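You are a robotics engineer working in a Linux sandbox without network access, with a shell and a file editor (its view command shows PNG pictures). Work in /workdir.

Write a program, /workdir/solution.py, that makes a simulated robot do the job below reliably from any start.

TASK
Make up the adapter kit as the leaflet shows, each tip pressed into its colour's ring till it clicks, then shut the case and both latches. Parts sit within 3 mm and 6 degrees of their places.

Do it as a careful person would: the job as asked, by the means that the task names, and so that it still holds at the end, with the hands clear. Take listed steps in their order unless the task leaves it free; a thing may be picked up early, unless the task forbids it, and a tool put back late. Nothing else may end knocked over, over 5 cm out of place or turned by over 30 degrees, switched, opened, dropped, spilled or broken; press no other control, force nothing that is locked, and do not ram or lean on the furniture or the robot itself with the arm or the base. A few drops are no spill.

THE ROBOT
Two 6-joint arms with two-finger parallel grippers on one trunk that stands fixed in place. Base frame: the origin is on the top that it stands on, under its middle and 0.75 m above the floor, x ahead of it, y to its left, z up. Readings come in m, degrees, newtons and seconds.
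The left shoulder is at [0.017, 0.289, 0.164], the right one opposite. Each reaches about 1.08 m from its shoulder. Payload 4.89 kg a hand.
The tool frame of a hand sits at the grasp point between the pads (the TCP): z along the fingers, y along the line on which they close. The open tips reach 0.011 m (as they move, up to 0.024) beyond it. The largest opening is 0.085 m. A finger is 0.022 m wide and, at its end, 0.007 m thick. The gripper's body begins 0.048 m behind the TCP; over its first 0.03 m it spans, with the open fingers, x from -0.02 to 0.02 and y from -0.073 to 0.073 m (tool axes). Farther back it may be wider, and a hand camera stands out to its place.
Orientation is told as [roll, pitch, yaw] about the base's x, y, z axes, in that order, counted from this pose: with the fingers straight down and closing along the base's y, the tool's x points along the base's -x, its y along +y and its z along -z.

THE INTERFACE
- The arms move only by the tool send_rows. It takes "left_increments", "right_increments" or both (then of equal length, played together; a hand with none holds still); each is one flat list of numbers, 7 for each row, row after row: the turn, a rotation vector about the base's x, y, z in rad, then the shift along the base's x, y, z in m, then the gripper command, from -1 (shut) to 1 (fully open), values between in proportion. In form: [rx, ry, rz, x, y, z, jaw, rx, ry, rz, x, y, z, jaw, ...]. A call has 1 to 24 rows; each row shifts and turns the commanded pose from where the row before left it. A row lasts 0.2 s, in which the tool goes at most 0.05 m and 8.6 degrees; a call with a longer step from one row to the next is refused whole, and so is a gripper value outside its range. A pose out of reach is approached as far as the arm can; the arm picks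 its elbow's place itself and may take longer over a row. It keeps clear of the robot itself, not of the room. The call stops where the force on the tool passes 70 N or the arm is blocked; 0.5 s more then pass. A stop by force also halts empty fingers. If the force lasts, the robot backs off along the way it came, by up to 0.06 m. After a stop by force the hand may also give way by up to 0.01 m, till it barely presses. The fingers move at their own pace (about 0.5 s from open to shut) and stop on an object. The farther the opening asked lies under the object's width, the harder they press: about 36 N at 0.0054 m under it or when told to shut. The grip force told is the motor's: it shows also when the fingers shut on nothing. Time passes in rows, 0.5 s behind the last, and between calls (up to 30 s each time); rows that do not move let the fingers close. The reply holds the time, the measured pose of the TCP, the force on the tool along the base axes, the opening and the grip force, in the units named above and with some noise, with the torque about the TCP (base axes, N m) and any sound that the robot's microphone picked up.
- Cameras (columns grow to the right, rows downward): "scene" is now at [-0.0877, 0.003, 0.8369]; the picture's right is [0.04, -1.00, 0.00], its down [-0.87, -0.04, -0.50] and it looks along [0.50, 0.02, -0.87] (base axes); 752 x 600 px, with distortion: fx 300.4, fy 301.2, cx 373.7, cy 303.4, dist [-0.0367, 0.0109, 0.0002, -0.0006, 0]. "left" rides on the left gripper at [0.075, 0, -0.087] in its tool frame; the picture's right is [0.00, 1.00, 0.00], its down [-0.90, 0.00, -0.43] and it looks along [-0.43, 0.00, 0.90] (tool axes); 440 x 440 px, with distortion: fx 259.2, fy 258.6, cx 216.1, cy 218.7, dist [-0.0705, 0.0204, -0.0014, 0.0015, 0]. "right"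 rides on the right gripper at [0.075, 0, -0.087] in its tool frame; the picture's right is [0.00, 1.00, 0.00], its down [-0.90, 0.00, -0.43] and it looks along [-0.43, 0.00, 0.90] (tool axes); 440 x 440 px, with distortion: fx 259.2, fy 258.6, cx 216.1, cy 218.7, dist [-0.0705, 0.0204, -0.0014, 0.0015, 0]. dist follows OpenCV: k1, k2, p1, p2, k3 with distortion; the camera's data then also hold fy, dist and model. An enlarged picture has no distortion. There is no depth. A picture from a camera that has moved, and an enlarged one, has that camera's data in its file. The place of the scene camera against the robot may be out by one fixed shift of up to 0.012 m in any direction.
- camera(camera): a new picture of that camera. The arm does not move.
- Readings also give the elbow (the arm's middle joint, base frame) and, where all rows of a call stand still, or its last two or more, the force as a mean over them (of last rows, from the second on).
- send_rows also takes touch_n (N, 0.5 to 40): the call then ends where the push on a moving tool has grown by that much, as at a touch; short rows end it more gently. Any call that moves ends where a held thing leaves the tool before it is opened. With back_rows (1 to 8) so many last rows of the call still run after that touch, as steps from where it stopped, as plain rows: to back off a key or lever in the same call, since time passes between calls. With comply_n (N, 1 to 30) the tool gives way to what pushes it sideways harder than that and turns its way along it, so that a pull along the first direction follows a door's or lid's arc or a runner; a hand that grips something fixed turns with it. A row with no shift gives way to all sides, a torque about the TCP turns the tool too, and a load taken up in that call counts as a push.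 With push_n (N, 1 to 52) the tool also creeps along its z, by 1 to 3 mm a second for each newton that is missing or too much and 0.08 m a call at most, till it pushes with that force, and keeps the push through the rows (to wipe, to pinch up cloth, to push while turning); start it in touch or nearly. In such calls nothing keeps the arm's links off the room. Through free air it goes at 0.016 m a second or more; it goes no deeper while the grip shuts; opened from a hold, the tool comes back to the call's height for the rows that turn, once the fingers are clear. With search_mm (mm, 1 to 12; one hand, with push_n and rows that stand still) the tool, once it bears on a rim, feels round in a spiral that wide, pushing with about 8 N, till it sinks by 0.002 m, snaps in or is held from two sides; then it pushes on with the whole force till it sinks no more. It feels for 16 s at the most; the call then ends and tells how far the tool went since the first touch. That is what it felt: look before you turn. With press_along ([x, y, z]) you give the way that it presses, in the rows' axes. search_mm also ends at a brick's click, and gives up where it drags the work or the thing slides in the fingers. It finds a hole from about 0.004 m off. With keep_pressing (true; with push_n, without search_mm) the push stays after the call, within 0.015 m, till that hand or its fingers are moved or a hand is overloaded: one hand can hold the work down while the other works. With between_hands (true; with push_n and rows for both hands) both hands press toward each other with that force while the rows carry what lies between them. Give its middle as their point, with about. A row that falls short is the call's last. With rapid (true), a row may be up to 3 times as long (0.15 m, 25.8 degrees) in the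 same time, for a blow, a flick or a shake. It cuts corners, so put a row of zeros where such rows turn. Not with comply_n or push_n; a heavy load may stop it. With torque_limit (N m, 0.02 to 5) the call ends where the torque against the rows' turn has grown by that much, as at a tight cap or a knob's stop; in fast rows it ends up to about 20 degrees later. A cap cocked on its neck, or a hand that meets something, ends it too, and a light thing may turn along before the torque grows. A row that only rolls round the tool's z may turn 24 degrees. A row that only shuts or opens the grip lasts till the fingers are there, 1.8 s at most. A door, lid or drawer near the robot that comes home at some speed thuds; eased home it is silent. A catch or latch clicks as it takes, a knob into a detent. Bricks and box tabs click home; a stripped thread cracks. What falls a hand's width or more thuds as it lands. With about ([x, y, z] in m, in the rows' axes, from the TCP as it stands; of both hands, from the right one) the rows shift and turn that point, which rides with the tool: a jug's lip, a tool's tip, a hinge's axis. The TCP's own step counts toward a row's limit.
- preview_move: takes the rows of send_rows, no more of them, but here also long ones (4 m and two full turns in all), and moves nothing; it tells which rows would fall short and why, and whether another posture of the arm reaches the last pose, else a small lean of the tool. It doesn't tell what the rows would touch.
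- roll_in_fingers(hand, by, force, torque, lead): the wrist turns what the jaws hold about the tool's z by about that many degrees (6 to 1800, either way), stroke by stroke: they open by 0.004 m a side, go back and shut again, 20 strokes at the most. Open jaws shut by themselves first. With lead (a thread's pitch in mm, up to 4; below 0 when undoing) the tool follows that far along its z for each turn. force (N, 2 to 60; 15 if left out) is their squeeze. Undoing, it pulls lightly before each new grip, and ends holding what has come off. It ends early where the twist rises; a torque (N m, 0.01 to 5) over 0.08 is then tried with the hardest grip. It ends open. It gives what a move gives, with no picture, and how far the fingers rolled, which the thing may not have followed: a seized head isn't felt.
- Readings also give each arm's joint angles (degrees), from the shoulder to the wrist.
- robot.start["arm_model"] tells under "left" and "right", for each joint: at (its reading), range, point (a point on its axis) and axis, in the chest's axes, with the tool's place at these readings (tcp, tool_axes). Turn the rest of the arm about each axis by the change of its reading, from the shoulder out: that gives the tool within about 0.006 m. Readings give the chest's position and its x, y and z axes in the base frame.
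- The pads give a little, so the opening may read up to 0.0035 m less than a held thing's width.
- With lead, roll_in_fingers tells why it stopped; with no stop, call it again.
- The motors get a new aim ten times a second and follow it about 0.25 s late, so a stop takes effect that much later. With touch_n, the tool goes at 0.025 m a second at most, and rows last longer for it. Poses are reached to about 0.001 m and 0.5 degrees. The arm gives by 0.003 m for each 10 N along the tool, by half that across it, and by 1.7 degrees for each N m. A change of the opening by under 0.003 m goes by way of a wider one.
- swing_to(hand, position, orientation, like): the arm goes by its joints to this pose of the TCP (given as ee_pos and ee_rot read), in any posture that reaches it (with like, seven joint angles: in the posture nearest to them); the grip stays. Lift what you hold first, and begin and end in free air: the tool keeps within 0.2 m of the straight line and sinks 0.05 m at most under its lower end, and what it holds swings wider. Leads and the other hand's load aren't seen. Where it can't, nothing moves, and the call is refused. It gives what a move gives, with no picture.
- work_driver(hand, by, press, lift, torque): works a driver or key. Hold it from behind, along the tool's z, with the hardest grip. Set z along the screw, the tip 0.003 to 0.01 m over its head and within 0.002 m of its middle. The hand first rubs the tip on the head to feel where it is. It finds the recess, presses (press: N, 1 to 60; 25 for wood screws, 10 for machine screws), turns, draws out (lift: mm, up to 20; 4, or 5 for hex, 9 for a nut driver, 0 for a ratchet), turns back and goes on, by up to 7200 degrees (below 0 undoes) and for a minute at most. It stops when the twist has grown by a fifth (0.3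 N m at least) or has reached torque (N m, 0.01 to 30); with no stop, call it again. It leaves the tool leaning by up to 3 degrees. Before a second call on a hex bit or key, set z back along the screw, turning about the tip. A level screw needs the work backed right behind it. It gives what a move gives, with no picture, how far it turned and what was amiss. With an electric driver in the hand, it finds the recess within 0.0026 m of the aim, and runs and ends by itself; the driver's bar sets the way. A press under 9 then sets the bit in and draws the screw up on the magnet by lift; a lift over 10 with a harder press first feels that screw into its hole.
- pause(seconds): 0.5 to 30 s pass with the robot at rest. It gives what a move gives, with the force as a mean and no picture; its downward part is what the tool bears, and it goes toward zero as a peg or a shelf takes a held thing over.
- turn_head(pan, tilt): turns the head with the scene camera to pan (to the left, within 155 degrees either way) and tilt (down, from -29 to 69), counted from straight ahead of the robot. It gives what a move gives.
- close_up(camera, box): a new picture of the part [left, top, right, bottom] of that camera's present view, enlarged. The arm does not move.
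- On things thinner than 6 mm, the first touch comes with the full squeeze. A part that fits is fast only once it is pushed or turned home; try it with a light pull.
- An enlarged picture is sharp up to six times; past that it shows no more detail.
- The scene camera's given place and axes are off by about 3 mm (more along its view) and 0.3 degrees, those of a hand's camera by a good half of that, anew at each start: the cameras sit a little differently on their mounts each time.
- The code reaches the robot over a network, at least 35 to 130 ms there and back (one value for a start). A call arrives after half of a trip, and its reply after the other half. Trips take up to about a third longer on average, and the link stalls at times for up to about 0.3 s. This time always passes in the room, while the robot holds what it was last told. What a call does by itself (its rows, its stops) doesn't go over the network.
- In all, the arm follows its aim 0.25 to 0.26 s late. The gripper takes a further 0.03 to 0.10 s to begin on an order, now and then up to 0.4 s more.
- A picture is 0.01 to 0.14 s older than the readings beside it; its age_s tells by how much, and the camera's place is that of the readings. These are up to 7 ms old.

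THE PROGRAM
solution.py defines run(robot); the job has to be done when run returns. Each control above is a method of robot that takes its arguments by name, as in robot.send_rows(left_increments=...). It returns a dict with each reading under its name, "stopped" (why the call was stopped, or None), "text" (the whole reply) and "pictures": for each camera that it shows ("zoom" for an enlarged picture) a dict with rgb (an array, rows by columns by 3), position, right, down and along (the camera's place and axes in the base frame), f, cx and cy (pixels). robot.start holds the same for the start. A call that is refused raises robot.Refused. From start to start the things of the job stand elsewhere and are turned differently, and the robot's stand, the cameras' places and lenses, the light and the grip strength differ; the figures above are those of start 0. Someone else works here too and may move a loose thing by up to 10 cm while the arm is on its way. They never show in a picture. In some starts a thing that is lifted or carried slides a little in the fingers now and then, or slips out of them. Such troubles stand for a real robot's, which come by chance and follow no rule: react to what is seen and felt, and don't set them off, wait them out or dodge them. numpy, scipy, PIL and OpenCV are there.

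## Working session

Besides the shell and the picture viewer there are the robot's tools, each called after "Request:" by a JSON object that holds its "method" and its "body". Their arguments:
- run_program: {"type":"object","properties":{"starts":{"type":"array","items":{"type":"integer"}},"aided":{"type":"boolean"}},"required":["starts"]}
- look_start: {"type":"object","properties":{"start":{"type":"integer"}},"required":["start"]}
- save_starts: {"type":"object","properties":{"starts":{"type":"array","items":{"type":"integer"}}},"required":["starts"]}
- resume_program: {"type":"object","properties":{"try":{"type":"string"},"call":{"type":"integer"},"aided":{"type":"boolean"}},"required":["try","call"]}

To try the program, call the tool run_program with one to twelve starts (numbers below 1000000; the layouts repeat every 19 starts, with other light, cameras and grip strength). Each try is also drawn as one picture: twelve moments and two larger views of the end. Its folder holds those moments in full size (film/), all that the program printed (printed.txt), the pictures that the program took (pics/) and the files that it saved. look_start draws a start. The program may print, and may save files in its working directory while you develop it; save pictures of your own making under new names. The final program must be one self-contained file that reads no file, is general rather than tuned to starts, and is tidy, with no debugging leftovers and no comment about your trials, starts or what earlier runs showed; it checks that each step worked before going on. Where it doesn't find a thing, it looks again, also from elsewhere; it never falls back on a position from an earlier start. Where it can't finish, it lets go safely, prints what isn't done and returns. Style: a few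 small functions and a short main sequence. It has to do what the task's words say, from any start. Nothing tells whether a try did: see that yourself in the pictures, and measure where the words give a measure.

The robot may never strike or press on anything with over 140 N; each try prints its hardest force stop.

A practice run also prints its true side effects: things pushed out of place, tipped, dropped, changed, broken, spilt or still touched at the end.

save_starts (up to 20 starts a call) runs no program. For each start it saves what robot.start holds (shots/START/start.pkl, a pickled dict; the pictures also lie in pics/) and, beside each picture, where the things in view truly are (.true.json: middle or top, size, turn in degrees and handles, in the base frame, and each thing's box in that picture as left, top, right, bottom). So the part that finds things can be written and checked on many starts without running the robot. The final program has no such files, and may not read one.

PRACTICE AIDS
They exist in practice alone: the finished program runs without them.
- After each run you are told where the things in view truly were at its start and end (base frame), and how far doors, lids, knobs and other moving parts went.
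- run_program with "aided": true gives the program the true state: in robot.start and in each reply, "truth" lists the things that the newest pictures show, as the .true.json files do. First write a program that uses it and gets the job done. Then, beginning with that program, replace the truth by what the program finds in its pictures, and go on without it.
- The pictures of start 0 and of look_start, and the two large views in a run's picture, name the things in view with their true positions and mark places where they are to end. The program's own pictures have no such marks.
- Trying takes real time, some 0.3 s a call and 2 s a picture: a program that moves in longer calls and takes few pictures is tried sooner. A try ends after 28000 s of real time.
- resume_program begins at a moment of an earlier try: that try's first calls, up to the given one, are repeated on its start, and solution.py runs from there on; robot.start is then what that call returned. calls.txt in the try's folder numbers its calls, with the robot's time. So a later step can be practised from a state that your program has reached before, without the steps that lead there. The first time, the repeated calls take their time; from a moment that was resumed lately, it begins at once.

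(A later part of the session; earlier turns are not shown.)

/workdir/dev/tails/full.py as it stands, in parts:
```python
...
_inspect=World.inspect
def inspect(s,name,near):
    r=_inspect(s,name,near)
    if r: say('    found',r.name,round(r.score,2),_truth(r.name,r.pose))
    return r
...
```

Request:
{"method": "run_program", "body": {"starts": [9,0,1,11,21,22,25,27,29,33,36,37], "aided": true}}

```text
start 9: the program crashed; ended at 430 s after 198 calls; force stops 0; side effects: none; picture: runs/032_start9/film.png
truly, at the start (base frame, m): kit case middle [0.275, 0.067, 0.011], turned 165.0 degrees; white power brick middle [0.425, 0.309, 0.019], turned -88.0 degrees; tied white lead middle [0.356, 0.304, 0.016], turned -91.0 degrees; black car plug middle [0.27, 0.336, 0.016], turned 93.0 degrees; slant pin mains head middle [0.451, -0.211, 0.028], turned -69.0 degrees; round pin mains head middle [0.383, -0.178, 0.041], turned -90.0 degrees; flat pin mains head middle [0.307, -0.409, 0.018], turned 131.0 degrees; three pin mains head middle [0.395, -0.391, 0.021], turned -154.0 degrees; white barrel tip middle [0.454, -0.375, 0.006], turned 179.0 degrees; yellow barrel tip middle [0.43, -0.443, 0.017], turned -159.0 degrees; orange barrel tip middle [0.425, -0.106, 0.017], turned 118.0 degrees; red barrel tip middle [0.465, -0.054, 0.017], turned 119.0 degrees; purple barrel tip middle [0.21, -0.22, 0.017], turned -146.0 degrees; blue barrel tip middle [0.201, -0.19, 0.017], turned -77.0 degrees; teal barrel tip middle [0.205, -0.27, 0.017], turned -123.0 degrees; green barrel tip middle [0.395, -0.11, 0.006], turned 176.0 degrees
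truly, at the end (base frame, m): kit case middle [0.268, 0.068, 0.011], turned 166.0 degrees; white power brick middle [0.32, -0.003, 0.023], turned 166.0 degrees; tied white lead middle [0.187, 0.032, 0.02], turned 166.0 degrees; black car plug middle [0.27, 0.336, 0.016], turned 93.0 degrees; slant pin mains head middle [0.451, -0.211, 0.028], turned -69.0 degrees; round pin mains head middle [0.378, 0.051, 0.033], turned 166.0 degrees; flat pin mains head middle [0.341, -0.029, 0.055], turned -175.0 degrees; three pin mains head middle [0.33, 0.062, 0.029], turned 166.0 degrees; white barrel tip middle [0.454, -0.375, 0.006], turned 179.0 degrees; yellow barrel tip middle [0.43, -0.443, 0.017], turned -159.0 degrees; orange barrel tip middle [0.425, -0.106, 0.017], turned 118.0 degrees; red barrel tip middle [0.465, -0.054, 0.017], turned 119.0 degrees; pink barrel tip middle [0.21, -0.304, 0.017], turned 131.0 degrees; purple barrel tip middle [0.21, -0.22, 0.017], turned -146.0 degrees; blue barrel tip middle [0.201, -0.19, 0.017], turned -77.0 degrees; teal barrel tip middle [0.205, -0.27, 0.017], turned -123.0 degrees
the US has slipped out of the fingers
real 597 cpu 67 calls 198 troubles 2
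Traceback (most recent call last):
  File "solution.py", line 1939, in run
    try: _run(R)
         ~~~~^^^
  File "solution.py", line 1810, in run
    pack(world, names)
    ~~~~^^^^^^^^^^^^^^
  File "solution.py", line 1924, in g
    try: r=f(*a,**k)
           ~^^^^^^^^
  File "solution.py", line 1886, in pack
    try: return _pack2(world,names)
                ~~~~~~^^^^^^^^^^^^^
  File "solution.py", line 1670, in pack
    world.find_again(todo)
    ~~~~~~~~~~~~~~~~^^^^^^
  File "solution.py", line 1924, in g
    try: r=f(*a,**k)
           ~^^^^^^^^
  File "solution.py", line 1295, in find_again
    found = self.inspect(name, shift(*self.lost[name][:2, 3], 0.025), wide=True)
  File "solution.py", line 1924, in g
    try: r=f(*a,**k)
           ~^^^^^^^^
TypeError: inspect() got an unexpected keyword argument 'wide'

start 0: the program crashed; ended at 277 s after 125 calls; force stops 0; side effects: none; picture: runs/032_start0/film.png
truly, at the start (base frame, m): kit case middle [0.31, 0.126, 0.011], turned -92.0 degrees; white power brick middle [0.346, 0.375, 0.019], turned -89.0 degrees; tied white lead middle [0.277, 0.371, 0.016], turned -92.0 degrees; slant pin mains head middle [0.161, 0.124, 0.019], turned 11.0 degrees; flat pin mains head middle [0.198, -0.065, 0.025], turned -91.0 degrees; three pin mains head middle [0.351, -0.313, 0.037], turned 65.0 degrees; white barrel tip middle [0.381, -0.402, 0.006], turned 62.0 degrees; yellow barrel tip middle [0.154, 0.025, 0.017], turned -30.0 degrees; red barrel tip middle [0.398, -0.195, 0.017], turned -25.0 degrees; pink barrel tip middle [0.158, -0.177, 0.017], turned -16.0 degrees; purple barrel tip middle [0.26, -0.2, 0.023], turned -90.0 degrees; blue barrel tip middle [0.398, -0.074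, 0.017], turned -140.0 degrees; teal barrel tip middle [0.306, -0.325, 0.017], turned 171.0 degrees; green barrel tip middle [0.409, -0.333, 0.017], turned -110.0 degrees; black barrel tip middle [0.149, 0.056, 0.006], turned 99.0 degrees; kit case lid middle [0.476, 0.121, 0.109], turned to 108.0 degrees (shut 0.0, open 108.0)
truly, at the end (base frame, m): kit case middle [0.31, 0.126, 0.011], turned -92.0 degrees; white power brick middle [0.346, 0.375, 0.019], turned -89.0 degrees; tied white lead middle [0.363, 0.053, 0.02], turned -91.0 degrees; black car plug middle [0.231, 0.48, 0.012], turned 11.0 degrees; slant pin mains head middle [0.161, 0.124, 0.019], turned 11.0 degrees; round pin mains head middle [0.178, -0.338, 0.033], turned -46.0 degrees; flat pin mains head middle [0.198, -0.065, 0.025], turned -91.0 degrees; three pin mains head middle [0.351, -0.313, 0.037], turned 65.0 degrees; white barrel tip middle [0.381, -0.402, 0.006], turned 62.0 degrees; yellow barrel tip middle [0.154, 0.025, 0.017], turned -30.0 degrees; orange barrel tip middle [0.184, -0.381, 0.017], turned -48.0 degrees; red barrel tip middle [0.398, -0.195, 0.017], turned -25.0 degrees; pink barrel tip middle [0.158, -0.177, 0.017], turned -16.0 degrees; purple barrel tip middle [0.26, -0.2, 0.023], turned -90.0 degrees; blue barrel tip middle [0.398, -0.074, 0.017], turned -140.0 degrees; teal barrel tip middle [0.306, -0.325, 0.017], turned 171.0 degrees
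truly, parts that move: kit case lid turns from 0 (shut) to 108 (open) degrees: 108 at the start, 108 to 108 on the way, 108 at the end; right orange latch turns from 0 (shut) to 80 (open) degrees: 80 at the start, 80 to 80 on the way, 80 at the end; left orange latch turns from 0 (shut) to 80 (open) degrees: 80 at the start, 80 to 80 on the way, 80 at the end
the lead has slipped out of the fingers
real 406 cpu 50 calls 125 troubles 2
Traceback (most recent call last):
  File "solution.py", line 1939, in run
    try: _run(R)
         ~~~~^^^
  File "solution.py", line 1810, in run
    pack(world, names)
    ~~~~^^^^^^^^^^^^^^
  File "solution.py", line 1924, in g
    try: r=f(*a,**k)
           ~^^^^^^^^
  File "solution.py", line 1886, in pack
    try: return _pack2(world,names)
                ~~~~~~^^^^^^^^^^^^^
  File "solution.py", line 1670, in pack
    world.find_again(todo)
    ~~~~~~~~~~~~~~~~^^^^^^
  File "solution.py", line 1924, in g
    try: r=f(*a,**k)
           ~^^^^^^^^
  File "solution.py", line 1295, in find_again
    found = self.inspect(name, shift(*self.lost[name][:2, 3], 0.025), wide=True)
  File "solution.py", line 1924, in g
    try: r=f(*a,**k)
           ~^^^^^^^^
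TypeError: inspect() got an unexpected keyword argument 'wide'

start 1: the program crashed; ended at 234 s after 114 calls; force stops 0; side effects: none; picture: runs/032_start1/film.png
truly, at the start (base frame, m): kit case middle [0.307, 0.122, 0.011], turned -87.0 degrees; white power brick middle [0.349, 0.355, 0.019], turned -102.0 degrees; tied white lead middle [0.277, 0.371, 0.016], turned -92.0 degrees; slant pin mains head middle [0.405, -0.146, 0.025], turned 90.0 degrees; round pin mains head middle [0.314, -0.099, 0.041], turned -30.0 degrees; flat pin mains head middle [0.341, -0.364, 0.018], turned 118.0 degrees; three pin mains head middle [0.31, -0.246, 0.037], turned 113.0 degrees; white barrel tip middle [0.171, -0.074, 0.006], turned -68.0 degrees; yellow barrel tip middle [0.281, -0.331, 0.017], turned -90.0 degrees; orange barrel tip middle [0.409, -0.199, 0.017], turned -98.0 degrees; red barrel tip middle [0.401, -0.242, 0.017], turned -56.0 degrees; pink barrel tip middle [0.407, -0.353, 0.017], turned 134.0 degrees; purple barrel tip middle [0.156, -0.236, 0.006], turned -88.0 degrees; blue barrel tip middle [0.153, 0.128, 0.017], turned -7.0 degrees; teal barrel tip middle [0.399, -0.103, 0.017], turned 11.0 degrees; green barrel tip middle [0.159, -0.12, 0.017], turned 126.0 degrees
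truly, at the end (base frame, m): kit case middle [0.307, 0.122, 0.011], turned -87.0 degrees; white power brick middle [0.349, 0.355, 0.019], turned -102.0 degrees; tied white lead middle [0.362, 0.196, 0.02], turned -92.0 degrees; black car plug middle [0.193, 0.477, 0.012], turned -175.0 degrees; slant pin mains head middle [0.405, -0.146, 0.025], turned 90.0 degrees; round pin mains head middle [0.314, -0.099, 0.041], turned -30.0 degrees; flat pin mains head middle [0.341, -0.364, 0.018], turned 118.0 degrees; three pin mains head middle [0.31, -0.246, 0.037], turned 113.0 degrees; white barrel tip middle [0.171, -0.074, 0.006], turned -68.0 degrees; yellow barrel tip middle [0.281, -0.331, 0.017], turned -90.0 degrees; orange barrel tip middle [0.409, -0.199, 0.017], turned -98.0 degrees; red barrel tip middle [0.401, -0.242, 0.017], turned -56.0 degrees; pink barrel tip middle [0.407, -0.353, 0.017], turned 134.0 degrees; purple barrel tip middle [0.156, -0.236, 0.006], turned -88.0 degrees; blue barrel tip middle [0.153, 0.128, 0.017], turned -7.0 degrees; teal barrel tip middle [0.399, -0.103, 0.017], turned 11.0 degrees
the lead has slipped out of the fingers
real 391 cpu 53 calls 114 troubles 2
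Traceback (most recent call last):
  File "solution.py", line 1939, in run
    try: _run(R)
         ~~~~^^^
  File "solution.py", line 1810, in run
    pack(world, names)
    ~~~~^^^^^^^^^^^^^^
  File "solution.py", line 1924, in g
    try: r=f(*a,**k)
           ~^^^^^^^^
  File "solution.py", line 1886, in pack
    try: return _pack2(world,names)
                ~~~~~~^^^^^^^^^^^^^
  File "solution.py", line 1670, in pack
    world.find_again(todo)
    ~~~~~~~~~~~~~~~~^^^^^^
  File "solution.py", line 1924, in g
    try: r=f(*a,**k)
           ~^^^^^^^^
  File "solution.py", line 1295, in find_again
    found = self.inspect(name, shift(*self.lost[name][:2, 3], 0.025), wide=True)
  File "solution.py", line 1924, in g
    try: r=f(*a,**k)
           ~^^^^^^^^
TypeError: inspect() got an unexpected keyword argument 'wide'

start 11: the program crashed; ended at 228 s after 111 calls; force stops 0; side effects: none; picture: runs/032_start11/film.png
truly, at the start (base frame, m): kit case middle [0.323, 0.059, 0.011], turned -96.0 degrees; white power brick middle [0.39, 0.334, 0.019], turned -106.0 degrees; tied white lead middle [0.323, 0.35, 0.016], turned -109.0 degrees; black car plug middle [0.245, 0.333, 0.016], turned 171.0 degrees; slant pin mains head middle [0.327, -0.268, 0.035], turned -111.0 degrees; round pin mains head middle [0.416, -0.181, 0.041], turned -139.0 degrees; flat pin mains head middle [0.377, -0.331, 0.034], turned -175.0 degrees; three pin mains head middle [0.244, -0.261, 0.037], turned -142.0 degrees; white barrel tip middle [0.215, -0.211, 0.006], turned 174.0 degrees; yellow barrel tip middle [0.444, -0.389, 0.017], turned 28.0 degrees; orange barrel tip middle [0.295, -0.119, 0.017], turned 78.0 degrees; red barrel tip middle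 [0.26, -0.383, 0.017], turned -87.0 degrees; pink barrel tip middle [0.225, -0.122, 0.017], turned 165.0 degrees; purple barrel tip middle [0.354, -0.402, 0.017], turned -46.0 degrees; blue barrel tip middle [0.451, -0.327, 0.006], turned 73.0 degrees; green barrel tip middle [0.347, -0.11, 0.006], turned 7.0 degrees
truly, at the end (base frame, m): kit case middle [0.323, 0.059, 0.011], turned -96.0 degrees; white power brick middle [0.39, 0.334, 0.019], turned -106.0 degrees; tied white lead middle [0.406, 0.159, 0.036], turned 176.0 degrees; black car plug middle [0.245, 0.333, 0.016], turned 171.0 degrees; slant pin mains head middle [0.327, -0.268, 0.035], turned -111.0 degrees; round pin mains head middle [0.416, -0.181, 0.041], turned -139.0 degrees; flat pin mains head middle [0.377, -0.331, 0.034], turned -175.0 degrees; three pin mains head middle [0.244, -0.261, 0.037], turned -142.0 degrees; white barrel tip middle [0.215, -0.211, 0.006], turned 174.0 degrees; yellow barrel tip middle [0.444, -0.389, 0.017], turned 28.0 degrees; orange barrel tip middle [0.295, -0.119, 0.017], turned 78.0 degrees; red barrel tip middle [0.26, -0.383, 0.017], turned -87.0 degrees; pink barrel tip middle [0.225, -0.122, 0.017], turned 165.0 degrees; purple barrel tip middle [0.354, -0.402, 0.017], turned -46.0 degrees; blue barrel tip middle [0.451, -0.327, 0.006], turned 73.0 degrees; teal barrel tip middle [0.199, -0.347, 0.006], turned -97.0 degrees
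the lead has slipped out of the fingers
real 374 cpu 47 calls 111 troubles 2
Traceback (most recent call last):
  File "solution.py", line 1939, in run
    try: _run(R)
         ~~~~^^^
  File "solution.py", line 1810, in run
    pack(world, names)
    ~~~~^^^^^^^^^^^^^^
  File "solution.py", line 1924, in g
    try: r=f(*a,**k)
           ~^^^^^^^^
  File "solution.py", line 1886, in pack
    try: return _pack2(world,names)
                ~~~~~~^^^^^^^^^^^^^
  File "solution.py", line 1670, in pack
    world.find_again(todo)
    ~~~~~~~~~~~~~~~~^^^^^^
  File "solution.py", line 1924, in g
    try: r=f(*a,**k)
           ~^^^^^^^^
  File "solution.py", line 1295, in find_again
    found = self.inspect(name, shift(*self.lost[name][:2, 3], 0.025), wide=True)
  File "solution.py", line 1924, in g
    try: r=f(*a,**k)
           ~^^^^^^^^
TypeError: inspect() got an unexpected keyword argument 'wide'

start 21: the program crashed; ended at 682 s after 353 calls; force stops 0; side effects: none; picture: runs/032_start21/film.png
truly, at the start (base frame, m): kit case middle [0.341, 0.066, 0.011], turned -94.0 degrees; white power brick middle [0.398, 0.32, 0.019], turned -88.0 degrees; tied white lead middle [0.327, 0.347, 0.016], turned -104.0 degrees; black car plug middle [0.258, 0.345, 0.016], turned -124.0 degrees; slant pin mains head middle [0.453, -0.178, 0.027], turned -67.0 degrees; round pin mains head middle [0.306, -0.138, 0.041], turned 25.0 degrees; flat pin mains head middle [0.239, -0.206, 0.034], turned 116.0 degrees; three pin mains head middle [0.205, -0.379, 0.021], turned 87.0 degrees; white barrel tip middle [0.425, -0.442, 0.006], turned 126.0 degrees; yellow barrel tip middle [0.304, -0.413, 0.017], turned -174.0 degrees; red barrel tip middle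 [0.456, -0.308, 0.017], turned 112.0 degrees; pink barrel tip middle [0.21, -0.334, 0.017], turned -137.0 degrees; purple barrel tip middle [0.444, -0.27, 0.017], turned -15.0 degrees; blue barrel tip middle [0.26, -0.453, 0.017], turned -107.0 degrees; teal barrel tip middle [0.45, -0.227, 0.017], turned -2.0 degrees; green barrel tip middle [0.357, -0.118, 0.017], turned -31.0 degrees
truly, at the end (base frame, m): kit case middle [0.341, 0.066, 0.011], turned -94.0 degrees; white power brick middle [0.402, 0.129, 0.023], turned 86.0 degrees; tied white lead middle [0.391, -0.007, 0.02], turned 85.0 degrees; black car plug middle [0.323, -0.032, 0.02], turned -94.0 degrees; slant pin mains head middle [0.329, 0.028, 0.027], turned -95.0 degrees; round pin mains head middle [0.341, 0.177, 0.033], turned -94.0 degrees; flat pin mains head middle [0.332, 0.078, 0.026], turned 86.0 degrees; three pin mains head middle [0.337, 0.127, 0.029], turned -94.0 degrees; white barrel tip middle [0.289, 0.188, 0.026], turned -31.0 degrees; yellow barrel tip middle [0.287, 0.162, 0.026], turned 149.0 degrees; orange barrel tip middle [0.285, 0.136, 0.026], turned 3.0 degrees; red barrel tip middle [0.283, 0.11, 0.026], turned -131.0 degrees; pink barrel tip middle [0.281, 0.084, 0.026], turned 36.0 degrees; purple barrel tip middle [0.444, -0.27, 0.017], turned -15.0 degrees; blue barrel tip middle [0.26, -0.453, 0.017], turned -107.0 degrees; teal barrel tip middle [0.45, -0.227, 0.017], turned -2.0 degrees
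the black has slipped out of the fingers
real 903 cpu 82 calls 353 troubles 2
Traceback (most recent call last):
  File "solution.py", line 1939, in run
    try: _run(R)
         ~~~~^^^
  File "solution.py", line 1810, in run
    pack(world, names)
    ~~~~^^^^^^^^^^^^^^
  File "solution.py", line 1924, in g
    try: r=f(*a,**k)
           ~^^^^^^^^
  File "solution.py", line 1886, in pack
    try: return _pack2(world,names)
                ~~~~~~^^^^^^^^^^^^^
  File "solution.py", line 1670, in pack
    world.find_again(todo)
    ~~~~~~~~~~~~~~~~^^^^^^
  File "solution.py", line 1924, in g
    try: r=f(*a,**k)
           ~^^^^^^^^
  File "solution.py", line 1295, in find_again
    found = self.inspect(name, shift(*self.lost[name][:2, 3], 0.025), wide=True)
  File "solution.py", line 1924, in g
    try: r=f(*a,**k)
           ~^^^^^^^^
TypeError: inspect() got an unexpected keyword argument 'wide'

start 22: the program crashed; ended at 345 s after 162 calls; force stops 0; side effects: none; picture: runs/032_start22/film.png
truly, at the start (base frame, m): kit case middle [0.367, 0.067, 0.011], turned 85.0 degrees; white power brick middle [0.416, 0.36, 0.019], turned -96.0 degrees; tied white lead middle [0.347, 0.364, 0.016], turned -99.0 degrees; black car plug middle [0.257, 0.339, 0.016], turned 87.0 degrees; slant pin mains head middle [0.416, -0.242, 0.035], turned 2.0 degrees; round pin mains head middle [0.428, -0.415, 0.025], turned -65.0 degrees; flat pin mains head middle [0.199, -0.228, 0.026], turned 34.0 degrees; three pin mains head middle [0.403, -0.138, 0.037], turned 164.0 degrees; white barrel tip middle [0.205, -0.284, 0.006], turned -82.0 degrees; yellow barrel tip middle [0.46, -0.278, 0.017], turned -162.0 degrees; red barrel tip middle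 [0.214, -0.115, 0.017], turned 126.0 degrees; pink barrel tip middle [0.314, -0.416, 0.017], turned 122.0 degrees; purple barrel tip middle [0.309, -0.29, 0.023], turned 40.0 degrees; blue barrel tip middle [0.32, -0.467, 0.017], turned -56.0 degrees; green barrel tip middle [0.383, -0.385, 0.017], turned -56.0 degrees; black barrel tip middle [0.339, -0.377, 0.017], turned 69.0 degrees
truly, at the end (base frame, m): kit case middle [0.367, 0.067, 0.011], turned 85.0 degrees; white power brick middle [0.306, 0.003, 0.023], turned 85.0 degrees; tied white lead middle [0.318, 0.142, 0.02], turned 86.0 degrees; black car plug middle [0.257, 0.339, 0.016], turned 87.0 degrees; slant pin mains head middle [0.416, -0.242, 0.035], turned 2.0 degrees; round pin mains head middle [0.368, -0.459, 0.025], turned -65.0 degrees; flat pin mains head middle [0.199, -0.228, 0.026], turned 34.0 degrees; three pin mains head middle [0.372, 0.004, 0.029], turned 85.0 degrees; white barrel tip middle [0.205, -0.284, 0.006], turned -82.0 degrees; yellow barrel tip middle [0.46, -0.278, 0.017], turned -162.0 degrees; orange barrel tip middle [0.213, -0.343, 0.017], turned 122.0 degrees; red barrel tip middle [0.214, -0.115, 0.017], turned 126.0 degrees; pink barrel tip middle [0.314, -0.416, 0.017], turned 122.0 degrees; purple barrel tip middle [0.309, -0.29, 0.023], turned 40.0 degrees; blue barrel tip middle [0.32, -0.467, 0.017], turned -56.0 degrees; teal barrel tip middle [0.229, -0.419, 0.017], turned 24.0 degrees
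the EU has moved
real 482 cpu 54 calls 162 troubles 1
Traceback (most recent call last):
  File "solution.py", line 1939, in run
    try: _run(R)
         ~~~~^^^
  File "solution.py", line 1810, in run
    pack(world, names)
    ~~~~^^^^^^^^^^^^^^
  File "solution.py", line 1924, in g
    try: r=f(*a,**k)
           ~^^^^^^^^
  File "solution.py", line 1886, in pack
    try: return _pack2(world,names)
                ~~~~~~^^^^^^^^^^^^^
  File "solution.py", line 1670, in pack
    world.find_again(todo)
    ~~~~~~~~~~~~~~~~^^^^^^
  File "solution.py", line 1924, in g
    try: r=f(*a,**k)
           ~^^^^^^^^
  File "solution.py", line 1295, in find_again
    found = self.inspect(name, shift(*self.lost[name][:2, 3], 0.025), wide=True)
  File "solution.py", line 1924, in g
    try: r=f(*a,**k)
           ~^^^^^^^^
TypeError: inspect() got an unexpected keyword argument 'wide'

start 25: the program ran to its end; ended at 1004 s after 505 calls; force stops 0; side effects: none; picture: runs/032_start25/film.png
truly, at the start (base frame, m): kit case middle [0.355, 0.05, 0.011], turned -90.0 degrees; white power brick middle [0.382, 0.343, 0.019], turned -91.0 degrees; tied white lead middle [0.313, 0.342, 0.016], turned -94.0 degrees; black car plug middle [0.481, 0.277, 0.012], turned 100.0 degrees; slant pin mains head middle [0.241, -0.14, 0.035], turned 72.0 degrees; round pin mains head middle [0.464, -0.321, 0.031], turned -30.0 degrees; three pin mains head middle [0.294, -0.268, 0.037], turned -20.0 degrees; white barrel tip middle [0.195, -0.257, 0.006], turned 89.0 degrees; yellow barrel tip middle [0.214, -0.197, 0.017], turned 130.0 degrees; red barrel tip middle [0.222, 0.011, 0.017], turned 130.0 degrees; pink barrel tip middle [0.43, -0.456, 0.017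], turned -21.0 degrees; purple barrel tip middle [0.368, -0.115, 0.006], turned 179.0 degrees; blue barrel tip middle [0.318, -0.122, 0.017], turned 45.0 degrees; teal barrel tip middle [0.294, -0.411, 0.017], turned 31.0 degrees; green barrel tip middle [0.208, 0.06, 0.017], turned -48.0 degrees; black barrel tip middle [0.211, -0.045, 0.017], turned 89.0 degrees
truly, at the end (base frame, m): kit case middle [0.355, 0.051, 0.011], turned -90.0 degrees; white power brick middle [0.41, 0.118, 0.023], turned 90.0 degrees; black car plug middle [0.345, -0.049, 0.02], turned -90.0 degrees; slant pin mains head middle [0.345, 0.012, 0.027], turned -90.0 degrees; flat pin mains head middle [0.346, 0.061, 0.026], turned -90.0 degrees; three pin mains head middle [0.345, 0.111, 0.029], turned -90.0 degrees; red barrel tip middle [0.293, 0.09, 0.026], turned 89.0 degrees; pink barrel tip middle [0.293, 0.064, 0.026], turned 8.0 degrees; purple barrel tip middle [0.293, 0.038, 0.026], turned 124.0 degrees; blue barrel tip middle [0.293, 0.012, 0.026], turned 46.0 degrees; teal barrel tip middle [0.293, -0.014, 0.026], turned 10.0 degrees
the brick has moved
real 1332 cpu 167 calls 505 troubles 1

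start 27: the program ran to its end; ended at 793 s after 414 calls; force stops 0; side effects: none; picture: runs/032_start27/film.png
truly, at the start (base frame, m): kit case middle [0.355, 0.072, 0.011], turned -87.0 degrees; white power brick middle [0.43, 0.329, 0.019], turned -89.0 degrees; tied white lead middle [0.361, 0.325, 0.016], turned -92.0 degrees; black car plug middle [0.301, 0.334, 0.016], turned -87.0 degrees; slant pin mains head middle [0.393, -0.397, 0.019], turned 90.0 degrees; round pin mains head middle [0.458, -0.314, 0.033], turned -123.0 degrees; flat pin mains head middle [0.228, -0.243, 0.034], turned 103.0 degrees; three pin mains head middle [0.461, -0.244, 0.027], turned 80.0 degrees; white barrel tip middle [0.296, -0.431, 0.006], turned 117.0 degrees; yellow barrel tip middle [0.404, -0.468, 0.017], turned 70.0 degrees; orange barrel tip middle [0.206, -0.193, 0.017], turned 77.0 degrees; red barrel tip middle [0.207, -0.074, 0.017], turned -123.0 degrees; pink barrel tip middle [0.212, -0.346, 0.017], turned 30.0 degrees; purple barrel tip middle [0.294, -0.112, 0.006], turned -174.0 degrees; blue barrel tip middle [0.285, -0.392, 0.017], turned -60.0 degrees; green barrel tip middle [0.381, -0.119, 0.017], turned -159.0 degrees
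truly, at the end (base frame, m): kit case middle [0.358, 0.072, 0.011], turned -87.0 degrees; white power brick middle [0.41, 0.143, 0.023], turned 93.0 degrees; tied white lead middle [0.416, 0.006, 0.02], turned 93.0 degrees; slant pin mains head middle [0.35, 0.033, 0.027], turned -88.0 degrees; round pin mains head middle [0.343, 0.182, 0.033], turned 93.0 degrees; flat pin mains head middle [0.348, 0.084, 0.026], turned 93.0 degrees; three pin mains head middle [0.346, 0.133, 0.029], turned -87.0 degrees; orange barrel tip middle [0.294, 0.135, 0.026], turned 156.0 degrees; red barrel tip middle [0.295, 0.109, 0.026], turned -156.0 degrees; pink barrel tip middle [0.296, 0.083, 0.026], turned -157.0 degrees; purple barrel tip middle [0.297, 0.056, 0.026], turned 103.0 degrees; blue barrel tip middle [0.299, 0.03, 0.026], turned -85.0 degrees; green barrel tip middle [0.301, -0.021, 0.026], turned 180.0 degrees; black barrel tip middle [0.302, -0.047, 0.026], turned -130.0 degrees
real 1047 cpu 100 calls 414 troubles 0

start 29: the program ran to its end; ended at 755 s after 381 calls; force stops 0; side effects: none; picture: runs/032_start29/film.png
truly, at the start (base frame, m): kit case middle [0.307, 0.114, 0.011], turned -88.0 degrees; white power brick middle [0.346, 0.375, 0.019], turned -89.0 degrees; tied white lead middle [0.277, 0.371, 0.016], turned -92.0 degrees; black car plug middle [0.431, 0.33, 0.012], turned 98.0 degrees; slant pin mains head middle [0.316, -0.283, 0.035], turned -22.0 degrees; round pin mains head middle [0.147, -0.134, 0.03], turned 73.0 degrees; flat pin mains head middle [0.221, -0.233, 0.034], turned -166.0 degrees; white barrel tip middle [0.315, -0.384, 0.006], turned -165.0 degrees; orange barrel tip middle [0.408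, -0.216, 0.017], turned -11.0 degrees; red barrel tip middle [0.387, -0.066, 0.017], turned 64.0 degrees; pink barrel tip middle [0.376, -0.353, 0.017], turned 166.0 degrees; purple barrel tip middle [0.16, -0.231, 0.017], turned -113.0 degrees; blue barrel tip middle [0.161, 0.032, 0.017], turned 42.0 degrees; teal barrel tip middle [0.316, -0.347, 0.017], turned 29.0 degrees; green barrel tip middle [0.175, -0.031, 0.017], turned -39.0 degrees; black barrel tip middle [0.171, 0.081, 0.017], turned 146.0 degrees
truly, at the end (base frame, m): kit case middle [0.307, 0.114, 0.011], turned -87.0 degrees; white power brick middle [0.359, 0.185, 0.023], turned 93.0 degrees; black car plug middle [0.302, 0.014, 0.02], turned -88.0 degrees; slant pin mains head middle [0.299, 0.074, 0.027], turned -88.0 degrees; flat pin mains head middle [0.297, 0.124, 0.026], turned 93.0 degrees; orange barrel tip middle [0.243, 0.176, 0.026], turned 63.0 degrees; red barrel tip middle [0.244, 0.15, 0.026], turned 64.0 degrees; pink barrel tip middle [0.245, 0.124, 0.026], turned -173.0 degrees; purple barrel tip middle [0.246, 0.098, 0.026], turned -29.0 degrees; blue barrel tip middle [0.247, 0.072, 0.026], turned -32.0 degrees; teal barrel tip middle [0.249, 0.046, 0.026], turned 2.0 degrees
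real 1003 cpu 74 calls 381 troubles 0

start 33: the program ran to its end; ended at 869 s after 437 calls; force stops 0; side effects: none; picture: runs/032_start33/film.png
truly, at the start (base frame, m): kit case middle [0.305, 0.1, 0.011], turned -90.0 degrees; white power brick middle [0.358, 0.403, 0.019], turned -89.0 degrees; tied white lead middle [0.289, 0.4, 0.016], turned -92.0 degrees; black car plug middle [0.206, 0.283, 0.012], turned -11.0 degrees; slant pin mains head middle [0.256, -0.108, 0.035], turned -131.0 degrees; round pin mains head middle [0.151, -0.33, 0.03], turned -158.0 degrees; flat pin mains head middle [0.332, -0.304, 0.034], turned -75.0 degrees; three pin mains head middle [0.409, -0.219, 0.027], turned 178.0 degrees; white barrel tip middle [0.264, -0.331, 0.006], turned -43.0 degrees; yellow barrel tip middle [0.195, -0.07, 0.017], turned -114.0 degrees; orange barrel tip middle [0.158, -0.254, 0.017], turned 170.0 degrees; red barrel tip middle [0.217, -0.331, 0.017], turned 45.0 degrees; purple barrel tip middle [0.394, -0.302, 0.017], turned 37.0 degrees; blue barrel tip middle [0.205, -0.12, 0.023], turned -90.0 degrees; teal barrel tip middle [0.154, -0.058, 0.017], turned 100.0 degrees; green barrel tip middle [0.158, -0.021, 0.017], turned 154.0 degrees
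truly, at the end (base frame, m): kit case middle [0.305, 0.1, 0.011], turned -90.0 degrees; slant pin mains head middle [0.294, 0.062, 0.027], turned -90.0 degrees; flat pin mains head middle [0.295, 0.111, 0.026], turned -90.0 degrees; three pin mains head middle [0.295, 0.16, 0.029], turned -90.0 degrees; red barrel tip middle [0.243, 0.139, 0.026], turned 60.0 degrees; pink barrel tip middle [0.243, 0.113, 0.026], turned 132.0 degrees; purple barrel tip middle [0.243, 0.087, 0.026], turned 144.0 degrees; blue barrel tip middle [0.243, 0.061, 0.026], turned -112.0 degrees
real 1124 cpu 111 calls 437 troubles 0

start 36: the program crashed; ended at 407 s after 190 calls; force stops 0; side effects: none; picture: runs/032_start36/film.png
truly, at the start (base frame, m): kit case middle [0.355, 0.05, 0.011], turned -90.0 degrees; white power brick middle [0.401, 0.369, 0.019], turned -74.0 degrees; tied white lead middle [0.298, 0.338, 0.016], turned 61.0 degrees; slant pin mains head middle [0.451, -0.146, 0.028], turned 37.0 degrees; round pin mains head middle [0.414, -0.298, 0.041], turned 137.0 degrees; flat pin mains head middle [0.25, -0.395, 0.018], turned -73.0 degrees; three pin mains head middle [0.331, -0.239, 0.037], turned -95.0 degrees; white barrel tip middle [0.255, -0.213, 0.023], turned -143.0 degrees; yellow barrel tip middle [0.45, -0.354, 0.017], turned -95.0 degrees; orange barrel tip middle [0.363, -0.464, 0.017], turned -55.0 degrees; red barrel tip middle [0.308, -0.383, 0.017], turned 123.0 degrees; purple barrel tip middle [0.356, -0.115, 0.017], turned -7.0 degrees; blue barrel tip middle [0.224, 0.023, 0.017], turned -155.0 degrees; teal barrel tip middle [0.206, -0.176, 0.017], turned -70.0 degrees; green barrel tip middle [0.486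, -0.317, 0.017], turned 156.0 degrees; black barrel tip middle [0.246, -0.116, 0.017], turned 104.0 degrees
truly, at the end (base frame, m): kit case middle [0.353, 0.051, 0.011], turned -90.0 degrees; white power brick middle [0.409, 0.119, 0.023], turned -90.0 degrees; tied white lead middle [0.409, -0.018, 0.02], turned 90.0 degrees; black car plug middle [0.219, 0.423, 0.012], turned -163.0 degrees; slant pin mains head middle [0.451, -0.146, 0.028], turned 37.0 degrees; round pin mains head middle [0.342, 0.162, 0.033], turned 90.0 degrees; flat pin mains head middle [0.228, -0.491, 0.018], turned -71.0 degrees; three pin mains head middle [0.343, 0.112, 0.029], turned -90.0 degrees; white barrel tip middle [0.255, -0.213, 0.023], turned -143.0 degrees; yellow barrel tip middle [0.45, -0.354, 0.017], turned -95.0 degrees; orange barrel tip middle [0.363, -0.464, 0.017], turned -55.0 degrees; red barrel tip middle [0.308, -0.383, 0.017], turned 123.0 degrees; pink barrel tip middle [0.211, -0.323, 0.017], turned -21.0 degrees; purple barrel tip middle [0.356, -0.115, 0.017], turned -7.0 degrees; blue barrel tip middle [0.224, 0.023, 0.017], turned -155.0 degrees; teal barrel tip middle [0.206, -0.176, 0.017], turned -70.0 degrees
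the US has moved
real 616 cpu 101 calls 190 troubles 1
Traceback (most recent call last):
  File "solution.py", line 1939, in run
    try: _run(R)
         ~~~~^^^
  File "solution.py", line 1810, in run
    pack(world, names)
    ~~~~^^^^^^^^^^^^^^
  File "solution.py", line 1924, in g
    try: r=f(*a,**k)
           ~^^^^^^^^
  File "solution.py", line 1886, in pack
    try: return _pack2(world,names)
                ~~~~~~^^^^^^^^^^^^^
  File "solution.py", line 1670, in pack
    world.find_again(todo)
    ~~~~~~~~~~~~~~~~^^^^^^
  File "solution.py", line 1924, in g
    try: r=f(*a,**k)
           ~^^^^^^^^
  File "solution.py", line 1295, in find_again
    found = self.inspect(name, shift(*self.lost[name][:2, 3], 0.025), wide=True)
  File "solution.py", line 1924, in g
    try: r=f(*a,**k)
           ~^^^^^^^^
TypeError: inspect() got an unexpected keyword argument 'wide'

start 37: the program crashed; ended at 289 s after 142 calls; force stops 0; side effects: none; picture: runs/032_start37/film.png
truly, at the start (base frame, m): kit case middle [0.355, 0.1, 0.011], turned -90.0 degrees; white power brick middle [0.43, 0.402, 0.019], turned -78.0 degrees; black car plug middle [0.281, 0.356, 0.016], turned -88.0 degrees; slant pin mains head middle [0.458, -0.214, 0.024], turned -90.0 degrees; round pin mains head middle [0.296, -0.195, 0.041], turned -60.0 degrees; three pin mains head middle [0.351, -0.29, 0.037], turned 80.0 degrees; yellow barrel tip middle [0.388, -0.068, 0.017], turned -46.0 degrees; orange barrel tip middle [0.311, -0.078, 0.017], turned 0.0 degrees; red barrel tip middle [0.374, -0.342, 0.017], turned 123.0 degrees; pink barrel tip middle [0.341, -0.064, 0.006], turned -3.0 degrees; purple barrel tip middle [0.227, -0.037, 0.017], turned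 -24.0 degrees; blue barrel tip middle [0.215, -0.227, 0.017], turned -83.0 degrees; teal barrel tip middle [0.208, -0.16, 0.006], turned 79.0 degrees; green barrel tip middle [0.328, -0.369, 0.017], turned 109.0 degrees; black barrel tip middle [0.2, -0.098, 0.017], turned 128.0 degrees; kit case lid middle [0.521, 0.1, 0.109], turned to 108.0 degrees (shut 0.0, open 108.0)
truly, at the end (base frame, m): kit case middle [0.355, 0.1, 0.011], turned -90.0 degrees; white power brick middle [0.409, 0.168, 0.023], turned 90.0 degrees; tied white lead middle [0.41, 0.031, 0.02], turned -90.0 degrees; black car plug middle [0.281, 0.356, 0.016], turned -88.0 degrees; slant pin mains head middle [0.458, -0.214, 0.024], turned -90.0 degrees; round pin mains head middle [0.296, -0.195, 0.041], turned -60.0 degrees; flat pin mains head middle [0.243, -0.345, 0.018], turned -107.0 degrees; three pin mains head middle [0.351, -0.29, 0.037], turned 80.0 degrees; white barrel tip middle [0.271, -0.412, 0.006], turned 109.0 degrees; yellow barrel tip middle [0.388, -0.068, 0.017], turned -46.0 degrees; orange barrel tip middle [0.311, -0.078, 0.017], turned 0.0 degrees; red barrel tip middle [0.374, -0.342, 0.017], turned 123.0 degrees; pink barrel tip middle [0.341, -0.064, 0.006], turned -3.0 degrees; purple barrel tip middle [0.227, -0.037, 0.017], turned -24.0 degrees; blue barrel tip middle [0.215, -0.227, 0.017], turned -83.0 degrees; teal barrel tip middle [0.208, -0.16, 0.006], turned 79.0 degrees
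truly, parts that move: kit case lid turns from 0 (shut) to 108 (open) degrees: 108 at the start, 108 to 108 on the way, 108 at the end; right orange latch turns from 0 (shut) to 80 (open) degrees: 80 at the start, 80 to 80 on the way, 80 at the end; left orange latch turns from 0 (shut) to 80 (open) degrees: 80 at the start, 80 to 80 on the way, 80 at the end
the UK has slipped out of the fingers
real 442 cpu 55 calls 142 troubles 2
Traceback (most recent call last):
  File "solution.py", line 1939, in run
    try: _run(R)
         ~~~~^^^
  File "solution.py", line 1810, in run
    pack(world, names)
    ~~~~^^^^^^^^^^^^^^
  File "solution.py", line 1924, in g
    try: r=f(*a,**k)
           ~^^^^^^^^
  File "solution.py", line 1886, in pack
    try: return _pack2(world,names)
                ~~~~~~^^^^^^^^^^^^^
  File "solution.py", line 1670, in pack
    world.find_again(todo)
    ~~~~~~~~~~~~~~~~^^^^^^
  File "solution.py", line 1924, in g
    try: r=f(*a,**k)
           ~^^^^^^^^
  File "solution.py", line 1295, in find_again
    found = self.inspect(name, shift(*self.lost[name][:2, 3], 0.025), wide=True)
  File "solution.py", line 1924, in g
    try: r=f(*a,**k)
           ~^^^^^^^^
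TypeError: inspect() got an unexpected keyword argument 'wide'
```

```bash
cd /workdir/dev; export OMP_NUM_THREADS=1; sed -i 's/^def inspect(s,name,near):/def inspect(s,name,near,**k):/; s/r=_inspect(s,name,near)$/r=_inspect(s,name,near,**k)/' tails/full.py; grep -n "_inspect" tails/full.py; for s in 25 27 29 33; do echo == $s; grep "swing_lid\|shut_latch\|TROUBLE\|GIVEUP" ../runs/032_start$s/log.txt | cut -c1-140; done; tail -n 14 ../runs/032_start9/log.txt | cut -c1-190
```

```text
27:_inspect=World.inspect
29:    r=_inspect(s,name,near,**k)
== 25
 147  357 take (_,brick,Plan(left 0.4+0.7+2.0 p0 w46 o60)) TROUBLE the brick has moved
 489  975 swing_lid (_,0) -> True 
 496  987 shut_latch (_,-80) -> True 
 504 1000 shut_latch (_,80) -> True 
== 27
 397  764 swing_lid (_,0) -> True 
 405  777 shut_latch (_,-80) -> True 
 413  789 shut_latch (_,80) -> True 
== 29
 365  718 swing_lid (_,0) -> True 
 372  735 shut_latch (_,-80) -> True 
 380  750 shut_latch (_,80) -> True 
== 33
 419  832 swing_lid (_,0) -> True 
 428  851 shut_latch (_,-80) -> True 
 436  864 shut_latch (_,80) -> True 
 183  408     rate EU 0.57
 183  408 seat_part (_,left,EU,_) -> None 
 183  408 pack (_,(UK,EU)) -> None 4s
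 183  408 choose (_,US) -> (Plan(left 1.1+0.8+1.6 p0 w34 o48),True) 
 183  408 next_move (_,(US,AU)) -> (US,Plan(left 1.1+0.8+1.6 p0 w34 o48),True) 
 185  413     fit shows US [0.3, 0.2, -0.0] [-0.0, -0.0, 0.1] [0.78] truth-belief [0.1, -0.1, -0.0] tilt 0/0 yaw 131.0/-49
 185  413     rate US 0.68
 187  417     play l 11 {'touch_n': 3} True miss [0.2, -0.3, -0.5] F [0.3, 0.6, -0.3] open 0.0478
 187  417 lower (left,[306.9 -408.9 36.3 y131 t180],3) -> -0.0 
 189  420 take (_,US,Plan(left 1.1+0.8+1.6 p0 w34 o48)) -> None 
 190  423     send_rows {} stopped: stopped in row 16 (left hand): the held thing left the tool ['heard: thud']
 191  425 carry (left,US,[38.009, -2.428, 130.576, 128.149, 90.0, 23.11]) TROUBLE the US has slipped out of the fingers
 191  425 seat_part (_,left,US,_) TROUBLE the US has slipped out of the fingers
 198  429 look_over (_) -> None 3s
```

```bash
cd /workdir/dev; cat build.sh; wc -l src/*.py tails/*.py
```

```text
#!/bin/bash
cd /workdir; cat dev/src/*.py > dev/kit.py; cp dev/kit.py solution.py
for t in "$@"; do cat dev/tails/$t.py >> solution.py; done
python3 -m py_compile solution.py
   236 src/10_geometry.py
   132 src/20_kit.py
    82 src/30_vision.py
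    85 src/32_fit.py
   268 src/34_find.py
   106 src/36_survey.py
   169 src/40_motion.py
   225 src/50_world.py
   211 src/60_plan.py
   303 src/70_steps.py
     3 tails/calm.py
    43 tails/collect.py
    55 tails/dbg.py
    32 tails/drop.py
    12 tails/extra.py
    36 tails/full.py
    29 tails/probe.py
    26 tails/selfcol.py
    32 tails/selfcol2.py
     8 tails/survey.py
    36 tails/t.py
    37 tails/touch.py
  2166 total
```

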